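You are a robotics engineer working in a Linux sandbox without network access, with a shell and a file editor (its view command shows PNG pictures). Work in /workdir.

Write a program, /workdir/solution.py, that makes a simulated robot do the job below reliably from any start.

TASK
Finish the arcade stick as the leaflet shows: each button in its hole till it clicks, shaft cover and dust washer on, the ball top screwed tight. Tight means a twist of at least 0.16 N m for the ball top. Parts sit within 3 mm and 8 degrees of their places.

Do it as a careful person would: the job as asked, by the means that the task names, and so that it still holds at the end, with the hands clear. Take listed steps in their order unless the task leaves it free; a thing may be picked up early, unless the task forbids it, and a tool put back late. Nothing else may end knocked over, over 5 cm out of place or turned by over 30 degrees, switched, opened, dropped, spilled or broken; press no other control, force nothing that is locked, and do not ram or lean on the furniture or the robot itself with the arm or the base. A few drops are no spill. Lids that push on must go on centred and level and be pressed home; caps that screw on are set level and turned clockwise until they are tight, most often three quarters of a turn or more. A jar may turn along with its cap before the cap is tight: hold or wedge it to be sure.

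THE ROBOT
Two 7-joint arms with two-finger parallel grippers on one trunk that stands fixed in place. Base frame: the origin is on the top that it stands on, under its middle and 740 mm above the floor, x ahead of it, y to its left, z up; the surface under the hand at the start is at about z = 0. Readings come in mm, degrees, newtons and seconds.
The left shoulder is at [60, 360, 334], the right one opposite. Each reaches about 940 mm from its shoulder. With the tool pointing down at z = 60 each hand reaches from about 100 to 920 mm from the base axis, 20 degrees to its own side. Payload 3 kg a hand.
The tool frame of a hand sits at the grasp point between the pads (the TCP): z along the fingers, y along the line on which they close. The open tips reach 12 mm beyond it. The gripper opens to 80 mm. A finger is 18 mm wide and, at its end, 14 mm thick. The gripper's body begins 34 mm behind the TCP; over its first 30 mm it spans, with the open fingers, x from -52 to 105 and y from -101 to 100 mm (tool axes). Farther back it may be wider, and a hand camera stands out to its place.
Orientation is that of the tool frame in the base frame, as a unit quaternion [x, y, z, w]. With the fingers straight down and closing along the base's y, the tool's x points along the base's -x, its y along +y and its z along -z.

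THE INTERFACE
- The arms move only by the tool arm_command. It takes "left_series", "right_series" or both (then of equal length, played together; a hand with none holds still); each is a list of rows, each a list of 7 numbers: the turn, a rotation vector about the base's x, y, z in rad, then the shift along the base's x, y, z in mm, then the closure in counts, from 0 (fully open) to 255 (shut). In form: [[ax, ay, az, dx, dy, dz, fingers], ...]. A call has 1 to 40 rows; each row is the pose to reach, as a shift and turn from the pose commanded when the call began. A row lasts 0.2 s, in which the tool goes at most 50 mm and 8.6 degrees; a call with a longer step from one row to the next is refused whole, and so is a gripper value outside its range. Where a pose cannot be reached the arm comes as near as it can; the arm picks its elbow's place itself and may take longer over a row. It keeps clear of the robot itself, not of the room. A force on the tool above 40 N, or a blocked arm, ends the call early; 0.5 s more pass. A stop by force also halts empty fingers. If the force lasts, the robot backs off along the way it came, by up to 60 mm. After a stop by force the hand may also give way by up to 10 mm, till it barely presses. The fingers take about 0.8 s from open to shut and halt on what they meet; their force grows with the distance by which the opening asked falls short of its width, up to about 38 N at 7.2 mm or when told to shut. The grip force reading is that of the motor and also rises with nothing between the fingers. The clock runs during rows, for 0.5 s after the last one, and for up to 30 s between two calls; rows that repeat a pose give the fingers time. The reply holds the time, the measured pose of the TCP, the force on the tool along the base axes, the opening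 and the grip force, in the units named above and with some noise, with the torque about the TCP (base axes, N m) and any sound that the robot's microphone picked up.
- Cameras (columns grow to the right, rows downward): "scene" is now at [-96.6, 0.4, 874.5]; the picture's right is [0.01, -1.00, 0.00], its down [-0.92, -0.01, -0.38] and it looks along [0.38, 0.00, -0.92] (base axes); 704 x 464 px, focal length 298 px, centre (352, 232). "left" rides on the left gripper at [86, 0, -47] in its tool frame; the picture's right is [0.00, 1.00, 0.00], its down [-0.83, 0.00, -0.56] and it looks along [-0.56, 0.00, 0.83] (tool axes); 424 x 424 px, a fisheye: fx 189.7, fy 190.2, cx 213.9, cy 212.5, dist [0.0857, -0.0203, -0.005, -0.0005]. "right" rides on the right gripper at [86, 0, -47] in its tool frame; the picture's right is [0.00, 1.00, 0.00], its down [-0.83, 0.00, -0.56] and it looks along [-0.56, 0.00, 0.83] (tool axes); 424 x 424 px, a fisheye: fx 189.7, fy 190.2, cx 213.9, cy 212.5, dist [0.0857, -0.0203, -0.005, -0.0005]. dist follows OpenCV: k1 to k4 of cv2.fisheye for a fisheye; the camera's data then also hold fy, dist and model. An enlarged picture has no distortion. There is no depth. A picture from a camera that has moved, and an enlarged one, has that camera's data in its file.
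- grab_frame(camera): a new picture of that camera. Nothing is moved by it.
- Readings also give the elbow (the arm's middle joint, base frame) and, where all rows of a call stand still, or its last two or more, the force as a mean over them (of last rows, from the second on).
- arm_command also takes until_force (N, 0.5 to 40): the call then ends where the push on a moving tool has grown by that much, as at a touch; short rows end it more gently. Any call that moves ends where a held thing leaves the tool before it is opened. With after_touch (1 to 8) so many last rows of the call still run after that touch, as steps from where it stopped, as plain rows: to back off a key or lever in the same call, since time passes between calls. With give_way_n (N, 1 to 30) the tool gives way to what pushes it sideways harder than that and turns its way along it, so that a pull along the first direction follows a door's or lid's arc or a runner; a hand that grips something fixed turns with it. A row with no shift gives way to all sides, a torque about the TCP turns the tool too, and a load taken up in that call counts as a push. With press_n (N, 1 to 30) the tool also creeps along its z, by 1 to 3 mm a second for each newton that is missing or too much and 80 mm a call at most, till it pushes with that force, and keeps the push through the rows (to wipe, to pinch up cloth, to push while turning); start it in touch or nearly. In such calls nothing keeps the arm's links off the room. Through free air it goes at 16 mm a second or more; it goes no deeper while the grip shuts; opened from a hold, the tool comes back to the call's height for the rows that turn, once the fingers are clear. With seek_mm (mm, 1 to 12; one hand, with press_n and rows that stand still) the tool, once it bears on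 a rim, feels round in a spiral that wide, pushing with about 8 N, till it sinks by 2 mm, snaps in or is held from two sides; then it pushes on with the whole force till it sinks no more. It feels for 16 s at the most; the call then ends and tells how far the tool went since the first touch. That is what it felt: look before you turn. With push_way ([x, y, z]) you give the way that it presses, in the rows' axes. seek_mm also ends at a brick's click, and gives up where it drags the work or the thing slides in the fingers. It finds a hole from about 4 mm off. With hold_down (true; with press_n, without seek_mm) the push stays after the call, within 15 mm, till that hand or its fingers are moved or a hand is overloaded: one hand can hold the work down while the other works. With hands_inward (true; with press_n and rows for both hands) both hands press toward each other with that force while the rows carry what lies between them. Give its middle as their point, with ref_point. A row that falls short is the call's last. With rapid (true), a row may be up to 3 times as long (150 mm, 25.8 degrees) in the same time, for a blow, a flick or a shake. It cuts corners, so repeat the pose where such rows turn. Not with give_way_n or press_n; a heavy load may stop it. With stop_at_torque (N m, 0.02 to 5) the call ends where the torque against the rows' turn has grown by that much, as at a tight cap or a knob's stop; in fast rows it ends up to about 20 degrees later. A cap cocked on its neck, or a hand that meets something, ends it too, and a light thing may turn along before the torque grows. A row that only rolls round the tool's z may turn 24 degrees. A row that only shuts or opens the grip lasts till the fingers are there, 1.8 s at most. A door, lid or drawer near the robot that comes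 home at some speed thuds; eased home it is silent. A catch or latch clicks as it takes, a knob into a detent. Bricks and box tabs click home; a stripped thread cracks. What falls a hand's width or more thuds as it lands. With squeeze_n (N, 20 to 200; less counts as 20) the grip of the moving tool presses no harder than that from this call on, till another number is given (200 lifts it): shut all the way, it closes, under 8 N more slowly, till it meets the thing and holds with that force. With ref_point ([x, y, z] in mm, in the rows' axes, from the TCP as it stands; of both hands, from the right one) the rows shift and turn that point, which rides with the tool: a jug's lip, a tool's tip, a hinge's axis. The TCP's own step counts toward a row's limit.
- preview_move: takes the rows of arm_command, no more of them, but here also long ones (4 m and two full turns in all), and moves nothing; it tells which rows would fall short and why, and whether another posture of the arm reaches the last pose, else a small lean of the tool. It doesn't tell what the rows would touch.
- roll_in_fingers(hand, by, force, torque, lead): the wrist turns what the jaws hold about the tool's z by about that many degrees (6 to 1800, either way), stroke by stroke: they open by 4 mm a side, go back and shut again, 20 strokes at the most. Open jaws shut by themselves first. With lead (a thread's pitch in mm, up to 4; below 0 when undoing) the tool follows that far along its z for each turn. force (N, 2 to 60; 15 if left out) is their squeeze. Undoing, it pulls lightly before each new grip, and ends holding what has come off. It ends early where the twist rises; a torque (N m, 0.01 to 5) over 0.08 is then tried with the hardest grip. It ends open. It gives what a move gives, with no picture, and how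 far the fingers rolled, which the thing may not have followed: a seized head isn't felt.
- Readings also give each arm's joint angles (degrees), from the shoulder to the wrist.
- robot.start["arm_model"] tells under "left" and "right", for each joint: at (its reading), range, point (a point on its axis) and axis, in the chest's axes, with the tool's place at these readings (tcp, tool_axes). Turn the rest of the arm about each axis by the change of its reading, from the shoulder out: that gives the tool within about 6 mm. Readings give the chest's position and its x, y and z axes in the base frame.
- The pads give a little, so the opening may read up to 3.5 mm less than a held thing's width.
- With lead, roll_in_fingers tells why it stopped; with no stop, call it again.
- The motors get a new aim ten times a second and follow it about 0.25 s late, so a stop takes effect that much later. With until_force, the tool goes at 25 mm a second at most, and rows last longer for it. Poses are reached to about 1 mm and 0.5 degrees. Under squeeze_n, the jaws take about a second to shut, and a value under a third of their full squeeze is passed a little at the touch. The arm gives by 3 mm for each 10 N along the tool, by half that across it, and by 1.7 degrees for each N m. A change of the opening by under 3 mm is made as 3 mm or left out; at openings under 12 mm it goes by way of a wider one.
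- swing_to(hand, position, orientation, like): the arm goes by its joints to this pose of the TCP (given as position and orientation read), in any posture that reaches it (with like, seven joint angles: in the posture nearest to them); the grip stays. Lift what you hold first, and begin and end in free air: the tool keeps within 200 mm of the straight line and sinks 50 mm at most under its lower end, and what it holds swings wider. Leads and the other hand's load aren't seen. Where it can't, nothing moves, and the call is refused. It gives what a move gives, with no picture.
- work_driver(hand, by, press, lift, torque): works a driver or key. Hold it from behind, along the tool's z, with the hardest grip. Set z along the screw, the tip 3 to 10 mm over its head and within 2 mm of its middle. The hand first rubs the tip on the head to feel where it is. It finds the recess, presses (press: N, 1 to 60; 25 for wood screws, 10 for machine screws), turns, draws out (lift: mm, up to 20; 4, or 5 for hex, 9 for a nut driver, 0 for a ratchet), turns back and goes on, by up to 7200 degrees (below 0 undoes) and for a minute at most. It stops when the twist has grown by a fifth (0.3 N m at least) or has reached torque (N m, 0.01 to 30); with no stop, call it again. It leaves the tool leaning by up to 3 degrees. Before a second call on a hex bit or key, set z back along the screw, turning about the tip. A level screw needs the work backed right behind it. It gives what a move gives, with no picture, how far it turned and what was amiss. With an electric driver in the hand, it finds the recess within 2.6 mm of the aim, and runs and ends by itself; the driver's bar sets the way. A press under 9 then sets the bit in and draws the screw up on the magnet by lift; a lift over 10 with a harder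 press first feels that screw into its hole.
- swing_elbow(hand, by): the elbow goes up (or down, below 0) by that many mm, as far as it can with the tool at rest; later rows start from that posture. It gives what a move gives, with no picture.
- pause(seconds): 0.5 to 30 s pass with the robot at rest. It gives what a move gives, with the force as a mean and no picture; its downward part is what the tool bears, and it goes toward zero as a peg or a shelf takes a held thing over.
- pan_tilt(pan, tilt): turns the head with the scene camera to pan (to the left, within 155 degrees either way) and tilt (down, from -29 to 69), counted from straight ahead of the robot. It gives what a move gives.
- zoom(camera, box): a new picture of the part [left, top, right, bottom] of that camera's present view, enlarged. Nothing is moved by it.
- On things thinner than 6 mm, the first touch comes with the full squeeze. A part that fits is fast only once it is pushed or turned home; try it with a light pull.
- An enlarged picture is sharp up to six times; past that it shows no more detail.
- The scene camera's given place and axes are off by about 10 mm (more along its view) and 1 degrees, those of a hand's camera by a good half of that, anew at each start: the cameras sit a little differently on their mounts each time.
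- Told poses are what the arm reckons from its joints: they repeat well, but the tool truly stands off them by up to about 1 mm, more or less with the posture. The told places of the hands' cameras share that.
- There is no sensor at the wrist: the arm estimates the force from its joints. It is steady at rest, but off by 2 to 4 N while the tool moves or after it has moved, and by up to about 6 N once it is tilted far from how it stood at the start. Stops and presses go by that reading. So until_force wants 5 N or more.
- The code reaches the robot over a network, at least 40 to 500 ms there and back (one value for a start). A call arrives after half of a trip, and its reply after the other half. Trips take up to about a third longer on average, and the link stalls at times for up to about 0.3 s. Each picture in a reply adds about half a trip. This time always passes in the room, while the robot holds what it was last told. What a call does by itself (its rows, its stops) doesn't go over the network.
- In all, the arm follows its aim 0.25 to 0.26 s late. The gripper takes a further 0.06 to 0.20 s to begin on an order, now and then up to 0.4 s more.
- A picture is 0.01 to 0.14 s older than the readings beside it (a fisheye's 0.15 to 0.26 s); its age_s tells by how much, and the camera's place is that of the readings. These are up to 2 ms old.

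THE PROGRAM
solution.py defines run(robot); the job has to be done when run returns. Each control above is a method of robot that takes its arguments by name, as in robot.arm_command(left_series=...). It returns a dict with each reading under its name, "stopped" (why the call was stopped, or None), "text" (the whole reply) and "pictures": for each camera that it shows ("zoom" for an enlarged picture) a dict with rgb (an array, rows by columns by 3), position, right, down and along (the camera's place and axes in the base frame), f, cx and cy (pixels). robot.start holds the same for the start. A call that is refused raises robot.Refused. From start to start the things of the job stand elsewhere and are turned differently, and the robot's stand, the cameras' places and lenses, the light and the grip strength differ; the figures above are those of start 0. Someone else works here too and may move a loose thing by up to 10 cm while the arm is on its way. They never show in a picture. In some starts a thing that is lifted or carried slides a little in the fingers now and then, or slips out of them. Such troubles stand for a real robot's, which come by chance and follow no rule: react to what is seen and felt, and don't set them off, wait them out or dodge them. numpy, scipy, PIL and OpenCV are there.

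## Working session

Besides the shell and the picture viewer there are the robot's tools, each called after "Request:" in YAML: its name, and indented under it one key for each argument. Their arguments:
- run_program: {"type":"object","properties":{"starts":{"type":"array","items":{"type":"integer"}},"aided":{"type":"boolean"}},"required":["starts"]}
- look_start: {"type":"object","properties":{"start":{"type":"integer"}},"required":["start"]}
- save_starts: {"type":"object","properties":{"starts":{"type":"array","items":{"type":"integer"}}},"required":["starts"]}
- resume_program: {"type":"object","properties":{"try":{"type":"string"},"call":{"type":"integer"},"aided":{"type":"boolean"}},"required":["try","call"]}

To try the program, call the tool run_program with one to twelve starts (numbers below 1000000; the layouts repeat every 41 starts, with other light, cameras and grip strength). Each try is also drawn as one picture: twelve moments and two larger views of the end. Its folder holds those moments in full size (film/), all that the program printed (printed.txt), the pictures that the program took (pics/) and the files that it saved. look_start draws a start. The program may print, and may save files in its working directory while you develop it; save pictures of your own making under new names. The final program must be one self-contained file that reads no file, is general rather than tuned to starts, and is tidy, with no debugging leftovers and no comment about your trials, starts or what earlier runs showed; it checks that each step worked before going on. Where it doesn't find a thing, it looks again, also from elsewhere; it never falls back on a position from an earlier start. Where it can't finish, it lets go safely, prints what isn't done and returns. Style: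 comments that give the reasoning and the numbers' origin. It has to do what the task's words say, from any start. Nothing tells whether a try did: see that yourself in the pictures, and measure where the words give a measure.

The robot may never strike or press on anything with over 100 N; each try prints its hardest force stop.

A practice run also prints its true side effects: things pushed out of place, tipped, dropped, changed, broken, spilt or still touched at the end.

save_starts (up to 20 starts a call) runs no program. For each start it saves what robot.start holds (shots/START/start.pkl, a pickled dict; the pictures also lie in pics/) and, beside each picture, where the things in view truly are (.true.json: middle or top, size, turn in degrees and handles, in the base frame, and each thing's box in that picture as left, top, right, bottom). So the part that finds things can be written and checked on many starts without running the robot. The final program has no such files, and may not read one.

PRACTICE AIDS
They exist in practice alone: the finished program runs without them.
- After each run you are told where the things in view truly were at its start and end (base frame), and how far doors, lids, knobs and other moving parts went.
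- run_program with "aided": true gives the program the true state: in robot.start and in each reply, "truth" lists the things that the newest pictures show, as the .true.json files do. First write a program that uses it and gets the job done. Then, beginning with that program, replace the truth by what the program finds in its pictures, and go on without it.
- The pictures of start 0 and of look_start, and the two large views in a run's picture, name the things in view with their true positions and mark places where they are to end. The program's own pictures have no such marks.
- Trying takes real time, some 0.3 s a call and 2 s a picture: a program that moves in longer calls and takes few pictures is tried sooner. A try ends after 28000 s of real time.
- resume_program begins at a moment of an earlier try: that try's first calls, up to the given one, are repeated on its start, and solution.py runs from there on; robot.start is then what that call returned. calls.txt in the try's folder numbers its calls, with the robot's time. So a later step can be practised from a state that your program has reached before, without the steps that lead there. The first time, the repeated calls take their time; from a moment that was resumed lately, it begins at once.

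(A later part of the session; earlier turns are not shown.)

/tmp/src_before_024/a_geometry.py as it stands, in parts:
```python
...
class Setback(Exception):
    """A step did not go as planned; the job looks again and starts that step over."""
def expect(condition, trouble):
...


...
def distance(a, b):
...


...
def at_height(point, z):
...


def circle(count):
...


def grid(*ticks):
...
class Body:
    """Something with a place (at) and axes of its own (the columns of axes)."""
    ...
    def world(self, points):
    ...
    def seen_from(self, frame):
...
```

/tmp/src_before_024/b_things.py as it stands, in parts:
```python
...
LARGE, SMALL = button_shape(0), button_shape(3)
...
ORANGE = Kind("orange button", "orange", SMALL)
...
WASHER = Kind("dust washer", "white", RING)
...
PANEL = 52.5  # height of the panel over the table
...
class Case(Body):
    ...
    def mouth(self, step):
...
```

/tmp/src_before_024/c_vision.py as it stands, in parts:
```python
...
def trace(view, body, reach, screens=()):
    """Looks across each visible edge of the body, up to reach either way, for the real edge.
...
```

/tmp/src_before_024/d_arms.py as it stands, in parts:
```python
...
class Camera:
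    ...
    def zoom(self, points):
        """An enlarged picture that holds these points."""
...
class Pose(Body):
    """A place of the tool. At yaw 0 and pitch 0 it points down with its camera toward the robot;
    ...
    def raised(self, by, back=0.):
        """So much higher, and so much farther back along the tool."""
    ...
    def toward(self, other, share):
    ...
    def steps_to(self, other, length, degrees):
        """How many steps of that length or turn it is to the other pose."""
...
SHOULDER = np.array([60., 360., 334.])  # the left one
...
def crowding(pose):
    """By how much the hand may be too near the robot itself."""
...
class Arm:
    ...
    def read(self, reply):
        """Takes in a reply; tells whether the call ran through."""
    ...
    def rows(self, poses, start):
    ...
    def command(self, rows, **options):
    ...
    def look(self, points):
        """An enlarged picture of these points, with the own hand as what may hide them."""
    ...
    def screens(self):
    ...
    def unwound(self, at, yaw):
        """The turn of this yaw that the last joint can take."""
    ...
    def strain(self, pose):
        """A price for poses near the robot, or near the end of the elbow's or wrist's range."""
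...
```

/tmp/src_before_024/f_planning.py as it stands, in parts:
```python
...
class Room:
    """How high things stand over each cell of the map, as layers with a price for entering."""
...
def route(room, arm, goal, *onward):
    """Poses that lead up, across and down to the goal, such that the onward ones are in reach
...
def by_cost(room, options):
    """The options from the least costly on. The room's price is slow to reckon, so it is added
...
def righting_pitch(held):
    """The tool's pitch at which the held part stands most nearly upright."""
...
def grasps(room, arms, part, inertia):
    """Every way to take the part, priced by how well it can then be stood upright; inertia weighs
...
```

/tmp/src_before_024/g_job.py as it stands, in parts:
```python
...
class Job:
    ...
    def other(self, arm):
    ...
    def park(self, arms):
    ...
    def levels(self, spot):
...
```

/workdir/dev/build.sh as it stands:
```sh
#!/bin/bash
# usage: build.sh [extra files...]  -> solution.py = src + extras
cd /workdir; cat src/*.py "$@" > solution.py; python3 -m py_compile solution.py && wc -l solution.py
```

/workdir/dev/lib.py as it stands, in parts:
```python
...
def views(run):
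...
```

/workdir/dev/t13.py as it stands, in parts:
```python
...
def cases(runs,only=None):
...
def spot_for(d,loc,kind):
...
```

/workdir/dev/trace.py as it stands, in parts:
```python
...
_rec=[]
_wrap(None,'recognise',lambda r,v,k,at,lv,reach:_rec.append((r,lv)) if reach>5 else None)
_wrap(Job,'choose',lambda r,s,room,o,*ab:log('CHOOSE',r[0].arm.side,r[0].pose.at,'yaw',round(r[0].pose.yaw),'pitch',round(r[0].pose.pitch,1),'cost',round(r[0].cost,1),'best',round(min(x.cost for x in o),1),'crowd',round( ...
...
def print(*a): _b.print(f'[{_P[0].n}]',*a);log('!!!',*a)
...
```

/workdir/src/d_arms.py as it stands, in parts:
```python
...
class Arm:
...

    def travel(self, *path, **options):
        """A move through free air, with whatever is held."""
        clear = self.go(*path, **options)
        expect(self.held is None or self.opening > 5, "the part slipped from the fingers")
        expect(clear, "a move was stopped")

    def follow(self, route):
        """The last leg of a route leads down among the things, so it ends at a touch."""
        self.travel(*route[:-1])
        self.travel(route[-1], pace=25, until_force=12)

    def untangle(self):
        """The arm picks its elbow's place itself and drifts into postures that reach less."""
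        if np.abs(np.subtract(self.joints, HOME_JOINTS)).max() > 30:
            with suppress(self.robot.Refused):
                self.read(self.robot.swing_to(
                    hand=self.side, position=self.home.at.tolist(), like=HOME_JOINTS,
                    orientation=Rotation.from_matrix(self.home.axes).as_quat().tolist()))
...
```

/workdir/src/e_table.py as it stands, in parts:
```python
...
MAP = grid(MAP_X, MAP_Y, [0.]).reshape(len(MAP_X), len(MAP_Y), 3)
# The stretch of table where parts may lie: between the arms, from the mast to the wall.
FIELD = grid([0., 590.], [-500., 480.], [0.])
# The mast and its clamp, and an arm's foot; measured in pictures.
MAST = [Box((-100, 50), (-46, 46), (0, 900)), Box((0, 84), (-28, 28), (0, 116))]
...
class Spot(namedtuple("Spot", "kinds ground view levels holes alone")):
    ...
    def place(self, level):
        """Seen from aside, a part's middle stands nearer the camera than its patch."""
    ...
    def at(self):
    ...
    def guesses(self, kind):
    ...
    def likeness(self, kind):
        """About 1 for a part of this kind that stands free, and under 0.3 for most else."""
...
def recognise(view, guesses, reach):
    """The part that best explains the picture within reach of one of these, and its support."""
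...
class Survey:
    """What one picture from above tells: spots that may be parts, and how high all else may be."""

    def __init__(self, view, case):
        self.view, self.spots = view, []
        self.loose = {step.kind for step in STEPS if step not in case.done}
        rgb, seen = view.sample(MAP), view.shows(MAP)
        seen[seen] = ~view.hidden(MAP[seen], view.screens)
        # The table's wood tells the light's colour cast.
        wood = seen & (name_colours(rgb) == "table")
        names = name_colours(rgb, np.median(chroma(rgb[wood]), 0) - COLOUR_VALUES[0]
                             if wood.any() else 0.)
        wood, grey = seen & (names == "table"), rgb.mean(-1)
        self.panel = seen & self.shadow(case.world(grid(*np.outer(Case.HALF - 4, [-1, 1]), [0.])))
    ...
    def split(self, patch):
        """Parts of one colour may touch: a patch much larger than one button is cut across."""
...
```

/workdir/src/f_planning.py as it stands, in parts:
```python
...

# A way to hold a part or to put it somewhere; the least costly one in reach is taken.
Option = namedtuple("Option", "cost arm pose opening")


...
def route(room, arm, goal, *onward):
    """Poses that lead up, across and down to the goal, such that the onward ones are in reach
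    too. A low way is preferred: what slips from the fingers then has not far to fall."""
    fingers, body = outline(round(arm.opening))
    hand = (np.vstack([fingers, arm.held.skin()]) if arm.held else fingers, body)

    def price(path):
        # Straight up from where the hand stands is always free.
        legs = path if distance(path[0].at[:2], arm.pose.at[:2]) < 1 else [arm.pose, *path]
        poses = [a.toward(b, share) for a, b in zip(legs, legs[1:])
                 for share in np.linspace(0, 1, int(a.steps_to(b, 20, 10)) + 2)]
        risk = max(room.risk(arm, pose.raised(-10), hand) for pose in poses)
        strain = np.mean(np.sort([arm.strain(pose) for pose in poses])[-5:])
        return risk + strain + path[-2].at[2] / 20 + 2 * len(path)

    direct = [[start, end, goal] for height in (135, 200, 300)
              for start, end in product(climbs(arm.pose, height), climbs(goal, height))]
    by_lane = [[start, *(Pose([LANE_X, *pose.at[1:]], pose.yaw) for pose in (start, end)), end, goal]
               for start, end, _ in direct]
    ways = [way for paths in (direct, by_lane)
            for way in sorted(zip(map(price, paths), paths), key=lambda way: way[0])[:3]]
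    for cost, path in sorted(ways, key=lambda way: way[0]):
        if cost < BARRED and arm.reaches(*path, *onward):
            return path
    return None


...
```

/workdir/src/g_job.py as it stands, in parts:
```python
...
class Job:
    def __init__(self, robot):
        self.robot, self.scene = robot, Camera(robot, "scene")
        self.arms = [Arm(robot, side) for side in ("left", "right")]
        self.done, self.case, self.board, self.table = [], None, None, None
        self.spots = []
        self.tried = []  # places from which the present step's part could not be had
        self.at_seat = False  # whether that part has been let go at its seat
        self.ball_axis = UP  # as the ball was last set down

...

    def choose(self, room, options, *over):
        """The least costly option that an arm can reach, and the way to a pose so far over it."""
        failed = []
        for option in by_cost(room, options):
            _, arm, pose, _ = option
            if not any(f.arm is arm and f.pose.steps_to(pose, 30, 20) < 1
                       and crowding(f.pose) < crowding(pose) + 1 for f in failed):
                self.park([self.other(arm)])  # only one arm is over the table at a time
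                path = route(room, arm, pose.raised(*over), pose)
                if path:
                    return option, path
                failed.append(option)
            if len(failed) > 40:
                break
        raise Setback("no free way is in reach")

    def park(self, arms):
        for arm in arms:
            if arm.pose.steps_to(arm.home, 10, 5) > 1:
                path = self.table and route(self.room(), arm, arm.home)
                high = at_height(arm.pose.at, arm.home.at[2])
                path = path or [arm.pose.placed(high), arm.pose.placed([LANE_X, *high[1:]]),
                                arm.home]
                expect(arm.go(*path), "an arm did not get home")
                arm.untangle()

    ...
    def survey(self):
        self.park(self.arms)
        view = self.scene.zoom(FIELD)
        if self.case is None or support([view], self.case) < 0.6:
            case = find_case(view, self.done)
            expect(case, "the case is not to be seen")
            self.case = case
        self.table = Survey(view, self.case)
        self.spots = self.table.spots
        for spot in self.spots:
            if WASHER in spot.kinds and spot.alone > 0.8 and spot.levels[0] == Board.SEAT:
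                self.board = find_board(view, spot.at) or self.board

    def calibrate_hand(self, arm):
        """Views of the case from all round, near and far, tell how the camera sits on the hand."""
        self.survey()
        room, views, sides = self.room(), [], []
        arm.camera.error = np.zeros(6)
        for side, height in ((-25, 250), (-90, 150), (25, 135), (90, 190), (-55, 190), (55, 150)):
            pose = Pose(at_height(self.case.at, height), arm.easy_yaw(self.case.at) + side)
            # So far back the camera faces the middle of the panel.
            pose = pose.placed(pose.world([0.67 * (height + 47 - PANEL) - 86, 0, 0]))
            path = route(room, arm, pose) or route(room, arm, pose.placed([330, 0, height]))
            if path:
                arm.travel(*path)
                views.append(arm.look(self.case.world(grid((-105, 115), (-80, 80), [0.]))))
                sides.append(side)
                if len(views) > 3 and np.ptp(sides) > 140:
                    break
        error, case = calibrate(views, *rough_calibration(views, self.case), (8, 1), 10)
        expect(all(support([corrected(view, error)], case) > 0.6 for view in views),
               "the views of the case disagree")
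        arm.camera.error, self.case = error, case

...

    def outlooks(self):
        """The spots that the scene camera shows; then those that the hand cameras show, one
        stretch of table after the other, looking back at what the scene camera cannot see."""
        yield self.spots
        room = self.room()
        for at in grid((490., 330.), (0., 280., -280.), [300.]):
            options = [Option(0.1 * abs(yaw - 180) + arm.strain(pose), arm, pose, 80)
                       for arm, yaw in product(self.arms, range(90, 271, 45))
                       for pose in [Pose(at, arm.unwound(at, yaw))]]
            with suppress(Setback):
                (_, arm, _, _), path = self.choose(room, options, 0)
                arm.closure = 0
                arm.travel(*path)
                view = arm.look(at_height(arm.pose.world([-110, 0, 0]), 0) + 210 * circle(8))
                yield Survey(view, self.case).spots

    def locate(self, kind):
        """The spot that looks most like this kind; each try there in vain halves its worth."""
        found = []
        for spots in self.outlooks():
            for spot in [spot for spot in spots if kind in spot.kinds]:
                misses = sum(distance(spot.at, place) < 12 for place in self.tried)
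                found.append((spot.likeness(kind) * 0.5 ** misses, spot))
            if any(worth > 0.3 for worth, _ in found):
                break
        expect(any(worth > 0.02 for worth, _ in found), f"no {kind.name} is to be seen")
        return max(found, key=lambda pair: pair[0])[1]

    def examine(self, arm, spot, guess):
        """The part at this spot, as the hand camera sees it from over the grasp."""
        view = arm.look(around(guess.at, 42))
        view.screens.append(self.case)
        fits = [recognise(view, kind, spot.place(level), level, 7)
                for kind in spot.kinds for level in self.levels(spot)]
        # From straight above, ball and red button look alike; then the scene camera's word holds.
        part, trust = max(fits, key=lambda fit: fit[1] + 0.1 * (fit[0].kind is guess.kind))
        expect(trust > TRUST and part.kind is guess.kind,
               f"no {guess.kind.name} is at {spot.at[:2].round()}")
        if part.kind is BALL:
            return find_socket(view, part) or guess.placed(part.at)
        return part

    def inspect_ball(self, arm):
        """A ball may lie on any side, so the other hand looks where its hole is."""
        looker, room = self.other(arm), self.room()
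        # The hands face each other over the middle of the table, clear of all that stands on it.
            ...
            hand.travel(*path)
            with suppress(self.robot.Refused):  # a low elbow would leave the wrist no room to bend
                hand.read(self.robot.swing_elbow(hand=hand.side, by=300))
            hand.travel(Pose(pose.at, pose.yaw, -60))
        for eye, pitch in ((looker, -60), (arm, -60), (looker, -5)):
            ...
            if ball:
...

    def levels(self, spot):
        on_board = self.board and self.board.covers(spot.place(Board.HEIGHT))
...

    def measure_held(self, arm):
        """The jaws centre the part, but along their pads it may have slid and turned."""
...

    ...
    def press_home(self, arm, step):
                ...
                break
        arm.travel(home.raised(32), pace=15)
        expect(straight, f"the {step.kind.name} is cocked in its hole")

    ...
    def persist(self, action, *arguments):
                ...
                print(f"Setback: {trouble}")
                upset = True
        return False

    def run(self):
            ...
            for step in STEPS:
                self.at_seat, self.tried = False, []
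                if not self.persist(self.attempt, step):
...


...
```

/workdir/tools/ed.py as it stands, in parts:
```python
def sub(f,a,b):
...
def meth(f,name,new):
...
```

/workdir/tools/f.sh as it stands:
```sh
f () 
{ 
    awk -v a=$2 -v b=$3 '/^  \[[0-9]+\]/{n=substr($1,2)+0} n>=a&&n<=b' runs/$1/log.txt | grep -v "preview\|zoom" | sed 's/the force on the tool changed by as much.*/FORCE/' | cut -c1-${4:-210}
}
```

```bash
cd /workdir; cat > /tmp/e.py <<'E'
exec(open('/workdir/tools/ed.py').read())
sub(E,'''    def __init__(self, view, case):
        self.view, self.spots = view, []
''','''    def __init__(self, view, case, board):
        self.view, self.board, self.spots = view, board, []
        self.holes = [case.mouth(step) for step in BUTTON_STEPS if step not in case.done]
''')
sub(G,"self.table = Survey(view, self.case)","self.table = Survey(view, self.case, self.board)")
sub(G,"yield Survey(view, self.case).spots","yield Survey(view, self.case, self.board).spots")
sub(G,'''        fits = [recognise(view, kind, spot.place(level), level, 7)
                for kind in spot.kinds for level in self.levels(spot)]
''','''        fits = [recognise(view, spot.guesses(kind), reach)
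                for kind, reach in product(spot.kinds, (7, 16))]
''')
s=open(G).read();a=s.index('    def levels(self');b=s.index('    def measure_held');open(G,'w').write(s[:a]+s[b:])
meth(D,'go','''
    def go(self, goal, pace=45., **options):
        """Along a straight line, easing in and out, at pace mm a row; tells whether it got there.
        Rows count from the measured pose, which also takes out any standing error."""
        steps, ramp = self.pose.steps_to(goal, pace, 7.5), 0.35 if pace > 5 else 1.
        speeds = np.array([1.])
        while speeds.sum() < steps or speeds[0] > ramp:
            count = np.arange(1, len(speeds) + 2)
            speeds = np.minimum(1, ramp * np.minimum(count, count[::-1]))
        poses = [self.pose.toward(goal, share) for share in speeds.cumsum() / speeds.sum()]
        poses.append(goal)  # time to settle
        start = self.tool
        for first in range(0, len(poses), 40):
            if not self.command(self.rows(poses[first:first + 40], start), **options):
                return False
            start = poses[first:first + 40][-1]
        return True
''')
meth(D,'travel','''
    def travel(self, *path, **options):
        """A move through free air, with whatever is held."""
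        for pose in path:
            if self.pose.steps_to(pose, 1.5, 1) < 1 and pose is not path[-1]:
                continue
            clear = self.go(pose, **options)
            if "out of reach" in self.text:  # on a long way the elbow may sag toward the mast
                self.raise_elbow()
                clear = self.go(pose, **options)
            expect(self.held is None or self.opening > 5, "the part slipped from the fingers")
            expect(clear, "a move was stopped")

    def raise_elbow(self):
        with suppress(self.robot.Refused):
            self.read(self.robot.swing_elbow(hand=self.side, by=300))
''')
sub(G,'''            with suppress(self.robot.Refused):  # a low elbow would leave the wrist no room to bend
                hand.read(self.robot.swing_elbow(hand=hand.side, by=300))
''','''            hand.raise_elbow()  # a low elbow would leave the wrist no room to bend
''')
sub(G,'''                expect(arm.go(*path), "an arm did not get home")
''','''                arm.travel(*path)
''')
sub(G,'''        arm.travel(home.raised(32), pace=15)
''','''        arm.go(home.raised(8), pace=10)  # the force falling off may itself stop this move
        arm.travel(home.raised(32), pace=15)
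''')
E
python3 /tmp/e.py; grep -n "\.go(" src/*.py; cat > /tmp/t.py <<'E'
exec(open('/workdir/dev/t13.py').read().split("if __name__")[0])
class FA(Arm):
    def __init__(s,side):
        s.side=side;s.sign=1 if side=='left' else -1;s.shoulder=SHOULDER*[1,s.sign,1];s.pose=s.home=Pose([330,660*s.sign,400],20*s.sign)
    def eye(s,pose): return Body(pose.world([86,0,-47]))
arms=[FA('left'),FA('right')];last=None
for r,n,d,loc,kind,o,k in cases(['022_start17','023_start41','023_start42','023_start52','023_start58'],lambda o:o['centre'][2]>40):
    if last==o['centre']: continue
    last=o['centre']
    sp=spot_for(d,loc,k);v=d['view'];v.screens.append(d['case'])
    p,s=recognise(v,sp.guesses(k),7)
    room=Room(d['case'],None,[],np.zeros(MAP.shape[:2],np.float32))
    os=[x for _,x in zip(range(3),by_cost(room,grasps(room,arms,p,1)))]
    print(r,n,k.name,p.at,round(p.tilt),[(round(x.cost),x.arm.side[0],round(x.pose.pitch),round(x.pose.at[2]-p.at[2],1),round(righting_pitch(p.seen_from(x.pose)))) for x in os])
E
python3 /tmp/t.py
```

```text
src/d_arms.py:172:            clear = self.go(pose, **options)
src/d_arms.py:175:                clear = self.go(pose, **options)
src/g_job.py:223:        arm.go(option.pose, pace=3, until_force=8)
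src/g_job.py:226:            arm.go(option.pose.raised(-4.5), pace=0.5, until_force=5)  # the tips feel for the floor
src/g_job.py:251:        arm.go(option.pose.raised(8), pace=10, until_force=8)
src/g_job.py:252:        arm.go(option.pose.raised(-1), pace=1.5, until_force=6)
src/g_job.py:277:                    arm.go(rim.raised(-entry.depth), pace=1.2, until_force=force)
src/g_job.py:280:                arm.go(arm.pose.raised(max(0., rim.at[2] - entry.depth - arm.pose.at[2])), pace=4)
src/g_job.py:293:        arm.go(home.raised(4), pace=3, until_force=8)
src/g_job.py:296:            arm.go(home.raised(-under), pace=1., until_force=35)
src/g_job.py:299:        arm.go(home.raised(8), pace=10)  # the force falling off may itself stop this move
022_start17 275 green button [245.25 -24.34  61.38] 21 [(7, 'l', 21, np.float64(15.4), 0), (8, 'l', 24, np.float64(15.5), 3), (8, 'l', 18, np.float64(15.4), -3)]
023_start41 61 red button [ 344.91 -102.78   60.19] 35 [(6, 'r', 36, np.float64(14.9), 1), (6, 'r', 33, np.float64(14.8), -2), (7, 'r', 39, np.float64(14.9), 4)]
023_start41 296 blue button [310.84 -45.58  66.33] 0 [(6, 'r', 0, np.float64(15.7), 0), (6, 'r', 0, np.float64(15.7), 0), (6, 'r', 0, np.float64(15.7), 0)]
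023_start42 152 blue button [ 193.46 -144.5    66.2 ] 178 [(385, 'l', -21, np.float64(2.3), 157), (385, 'l', -21, np.float64(2.3), 157), (386, 'l', -27, np.float64(2.6), 151)]
023_start42 253 blue button [234.47  36.84  65.72] 1 [(7, 'r', 0, np.float64(15.7), 1), (8, 'r', 0, np.float64(15.7), 1), (8, 'r', -3, np.float64(15.7), -2)]
023_start42 315 red button [ 150.42 -121.99   66.27] 178 [(368, 'l', -30, np.float64(2.7), 148), (370, 'l', -27, np.float64(2.6), 151), (370, 'l', -27, np.float64(2.6), 151)]
023_start42 422 green button [229.95 -54.63  60.83] 25 [(12, 'r', 12, np.float64(15.1), -13), (15, 'l', -12, np.float64(15.1), 13), (19, 'r', -12, np.float64(15.1), 13)]
023_start42 583 green button [227.39 -55.59  62.73] 77 [(67, 'r', 57, np.float64(12.0), -20), (68, 'r', 54, np.float64(12.1), -23), (70, 'r', 51, np.float64(12.2), -26)]
023_start52 245 blue button [286.06  36.68  60.17] 33 [(28, 'r', 33, np.float64(17.0), 0), (50, 'r', 3, np.float64(14.5), -30), (50, 'l', -3, np.float64(14.5), 30)]
023_start52 769 green button [325.83 111.1   66.36] 177 [(344, 'l', -36, np.float64(2.9), 141), (345, 'r', -36, np.float64(2.9), 141), (346, 'l', -36, np.float64(2.6), 141)]
023_start58 62 red button [294.65 -61.15  60.23] 32 [(8, 'r', 33, np.float64(15.0), 1), (8, 'r', 30, np.float64(15.0), -2), (9, 'r', 36, np.float64(15.1), 4)]
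023_start58 381 yellow button [282.44 -27.52  61.51] 33 [(9, 'l', 33, np.float64(15.0), 0), (10, 'l', 30, np.float64(14.9), -3), (10, 'l', 36, np.float64(15.0), 3)]
```

```bash
cd /workdir; . tools/f.sh; f 023_start42 750 766 250 | grep -v "^  \["; python3 - <<'E'
import cv2,numpy as np
ims=[cv2.resize(cv2.imread(f'/workdir/runs/{r}.jpg'),(400,400)) for r in ('023_start42/v755','023_start52/v869')]
f=cv2.imread('/workdir/start0/pics/000_scene.png');f=cv2.resize(f,(int(704*400/464),400))
cv2.imwrite('/workdir/pics/a.png',np.hstack(ims+[f]))
E
```

```text
SURVEY bal(194,121) bal(464,532) dus(311,180) sha(366,54) dus(474,412) sha(482,292) board [310.89 180.53  -0.  ]
LOCATE [464.04 532.38  15.5 ] 1.05 alone 1.0 (0, 10.0)
CHOOSE left [464.04 532.38  30.2 ] yaw 15 pitch 0.0 cost 207.4 best 3.4 crowd 0.0 way [399, 135, 90]
EXAMINE orange button spot off [-174.96  895.38    2.5 ] true tilt 84 | found orange button [463.12 536.42  12.89] tilt 84.9 off [-175.88  899.42   -0.11] true tilt 84 [('bal', 0, 0.04), ('ora', 0, 0.17)]
!!! Setback: no orange button is at [464. 532.]
=== STEP 6 orange button
SURVEY bal(194,121) bal(465,533) dus(311,180) sha(366,54) dus(474,412) sha(482,292) board [310.89 180.5   -0.  ]
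LOCATE [464.63 532.58  15.5 ] 1.05 alone 1.0 (0, 10.0)
CHOOSE left [464.63 532.58  30.2 ] yaw 15 pitch 0.0 cost 207.4 best 3.4 crowd 0.0 way [400, 135, 90]
EXAMINE orange button spot off [-174.37  895.58    2.5 ] true tilt 84 | found orange button [462.58 536.2   12.88] tilt 84.9 off [-176.42  899.2    -0.12] true tilt 84 [('bal', 0, 0.07), ('ora', 0, 0.17)]
!!! Setback: no orange button is at [465. 533.]
=== STEP 6 orange button
```

View /workdir/pics/a.png

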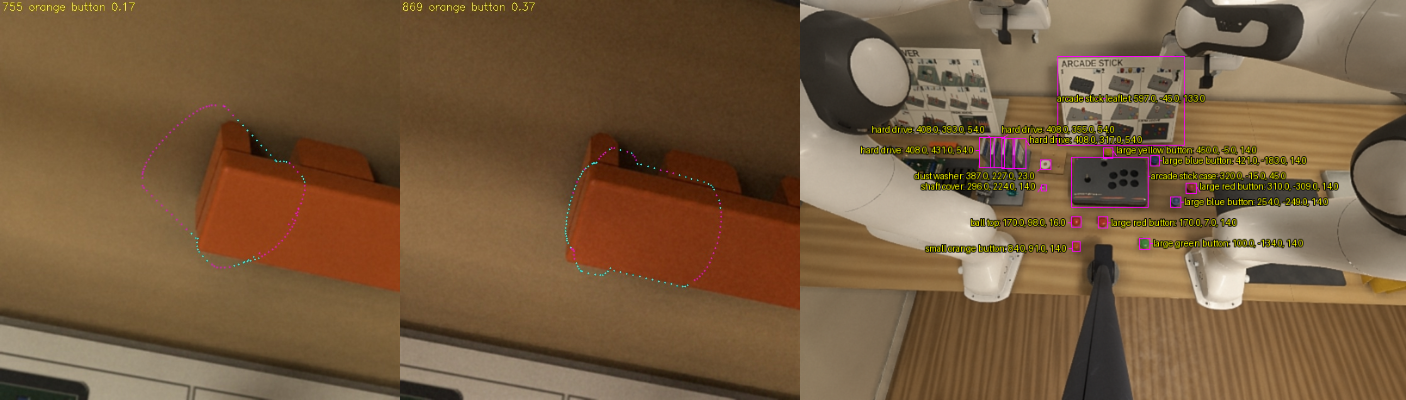

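```bash
cd /workdir; cat > /tmp/e.py <<'E'
exec(open('/workdir/tools/ed.py').read())
sub(E,'''# The stretch of table where parts may lie: between the arms, from the mast to the wall.
FIELD = grid([0., 590.], [-500., 480.], [0.])
''','''# The parts lie between the arms, from the mast to the leaflets; one that fell may roll farther.
FIELD = grid([0., 590.], [-500., 480.], [0.])
OUTFIELDS = [grid([0., 690.], [0., side], [0.]) for side in (-790, 790)]
''')
meth(G,'outlooks','''
    def outlooks(self):
        """The spots that the scene camera shows, near and far; then those that the hand cameras
        show, stretch by stretch, looking back at what the scene camera cannot see."""
        yield self.spots
        for field in OUTFIELDS:
            table = Survey(self.scene.zoom(field), self.case, self.board)
            self.table.guess = np.minimum(self.table.guess, table.guess)
            yield table.spots
        room = self.room()
        for y, x in product((0, 280, -280, -560, 560), (490, 330)):
            at = np.array([x, y, 300.])
            options = [Option(0.1 * abs(yaw - 180) + arm.strain(pose), arm, pose, 80)
                       for arm, yaw in product(self.arms, range(90, 271, 45))
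                       for pose in [Pose(at, arm.unwound(at, yaw))]]
            with suppress(Setback):
                (_, arm, _, _), path = self.choose(room, options, 0)
                arm.closure = 0
                arm.travel(*path)
                view = arm.look(at_height(arm.pose.world([-110, 0, 0]), 0) + 210 * circle(8))
                yield Survey(view, self.case, self.board).spots
''')
meth(G,'locate','''
    def locate(self, kind):
        """The spot that looks most like this kind. One on the panel is in the way and so goes
        first; each try at a spot in vain cuts its worth."""
        found = []
        for spots in self.outlooks():
            for spot in [spot for spot in spots if kind in spot.kinds]:
                misses = sum(distance(spot.at, place) < 15 for place in self.tried)
                urgency = 5 if PANEL in spot.levels else 1
                found.append((spot.likeness(kind) * urgency * 0.35 ** misses, spot))
            if any(worth > 0.3 for worth, _ in found):
                break
        expect(any(worth > 0.01 for worth, _ in found), f"no {kind.name} is to be seen")
        return max(found, key=lambda pair: pair[0])[1]
''')
meth(G,'choose','''
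    def choose(self, room, options, *over):
        """The least costly option that an arm can reach, and the way to a pose so far over it.
        What is like a choice that ended in a setback costs more."""
        failed = []
        options = [o._replace(cost=o.cost + 20 * sum(map(o.is_like, self.regrets))) for o in options]
        for option in by_cost(room, options):
            _, arm, pose, _ = option
            if not any(option.is_like(f) and crowding(f.pose) < crowding(pose) + 1 for f in failed):
                self.park([self.other(arm)])  # only one arm is over the table at a time
                path = route(room, arm, pose.raised(*over), pose)
                if path:
                    self.choice = [option]
                    return option, path
                failed.append(option)
            if len(failed) > 40:
                break
        raise Setback("no free way is in reach")
''')
sub(F,'''# A way to hold a part or to put it somewhere; the least costly one in reach is taken.
Option = namedtuple("Option", "cost arm pose opening")
''','''
class Option(namedtuple("Option", "cost arm pose opening")):
    """A way to hold a part or to put it somewhere; the least costly one in reach is taken."""

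    def is_like(self, other):
        return self.arm is other.arm and self.pose.steps_to(other.pose, 30, 20) < 1
''')
sub(G,'''        self.at_seat = False  # whether''','''        self.choice, self.regrets = [], []  # the last option taken, and those that ended badly
        self.at_seat = False  # whether''')
sub(G,'''                upset = True
''','''                upset, self.regrets, self.choice = True, self.regrets + self.choice, []
''')
sub(G,"self.at_seat, self.tried = False, []","self.at_seat, self.tried, self.regrets = False, [], []")
sub(F,'''    direct = [[start, end, goal] for height in (135, 200, 300)
''','''    direct = [[start, end, goal] for height in (100, 135, 200, 300)[arm.held is None:]
''')
s=open('/workdir/dev/trace.py').read()
s=s.replace("lambda r,v,k,at,lv,reach:_rec.append((r,lv)) if reach>5","lambda r,v,g,reach:_rec.append((r,reach)) if reach>5")
open('/workdir/dev/trace.py','w').write(s)
E
python3 /tmp/e.py; dev/build.sh dev/hook.py dev/trace.py; cat > /tmp/t.py <<'E'
exec(open('/workdir/dev/t13.py').read().split("if __name__")[0])
res={}
for r,n,d,loc,kind,o,k in cases(['022_start0','022_start14','022_start6','022_start17'],lambda o:True):
    if kind.shape in (LARGE,) and n>120: continue
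    sp=spot_for(d,loc,kind);v=d['view'];v.screens.append(d['case'])
    if kind is WASHER: sp=sp._replace(levels=[22,10,0])
    fits=[recognise(v,sp.guesses(kk),re_) for kk in sp.kinds for re_ in (7,16)]
    p,s=max(fits,key=lambda f:f[1]+.1*(f[0].kind is kind))
    res.setdefault(k.name,[]).append(f"{s:.2f}"+('' if p.kind is k and np.abs(p.at-o['centre']).max()<2 else f'({p.kind.name} {p.at-o["centre"]})'))
for k,x in res.items(): print(k,*x)
for r,n,xy in (('023_start42',755,(464,532)),('023_start42',917,(464,532)),('023_start52',869,(465,646)),('023_start52',1025,(465,646))):
    d=views(r)[n];sp=spot_for(d,np.array([*xy,15.5]),ORANGE);print([round(float(recognise(d['view'],sp.guesses(ORANGE),x)[1]),2) for x in (7,16)])
E
python3 /tmp/t.py
```

```text
1748 solution.py
red button 0.72 0.75 0.78 0.75
yellow button 0.74 0.79 0.82 0.76
blue button 0.72 0.82 0.74 0.86
orange button 0.72 0.77 0.67 0.67
shaft cover 0.84 0.86 0.83 0.76
dust washer 0.92 0.94 0.92
ball top 0.80 0.79 0.82 0.86 0.85 0.86 0.78 0.87 0.86 0.84 0.80
[0.17, 0.36]
[0.19, 0.36]
[0.37, 0.3]
[0.32, 0.33]
```

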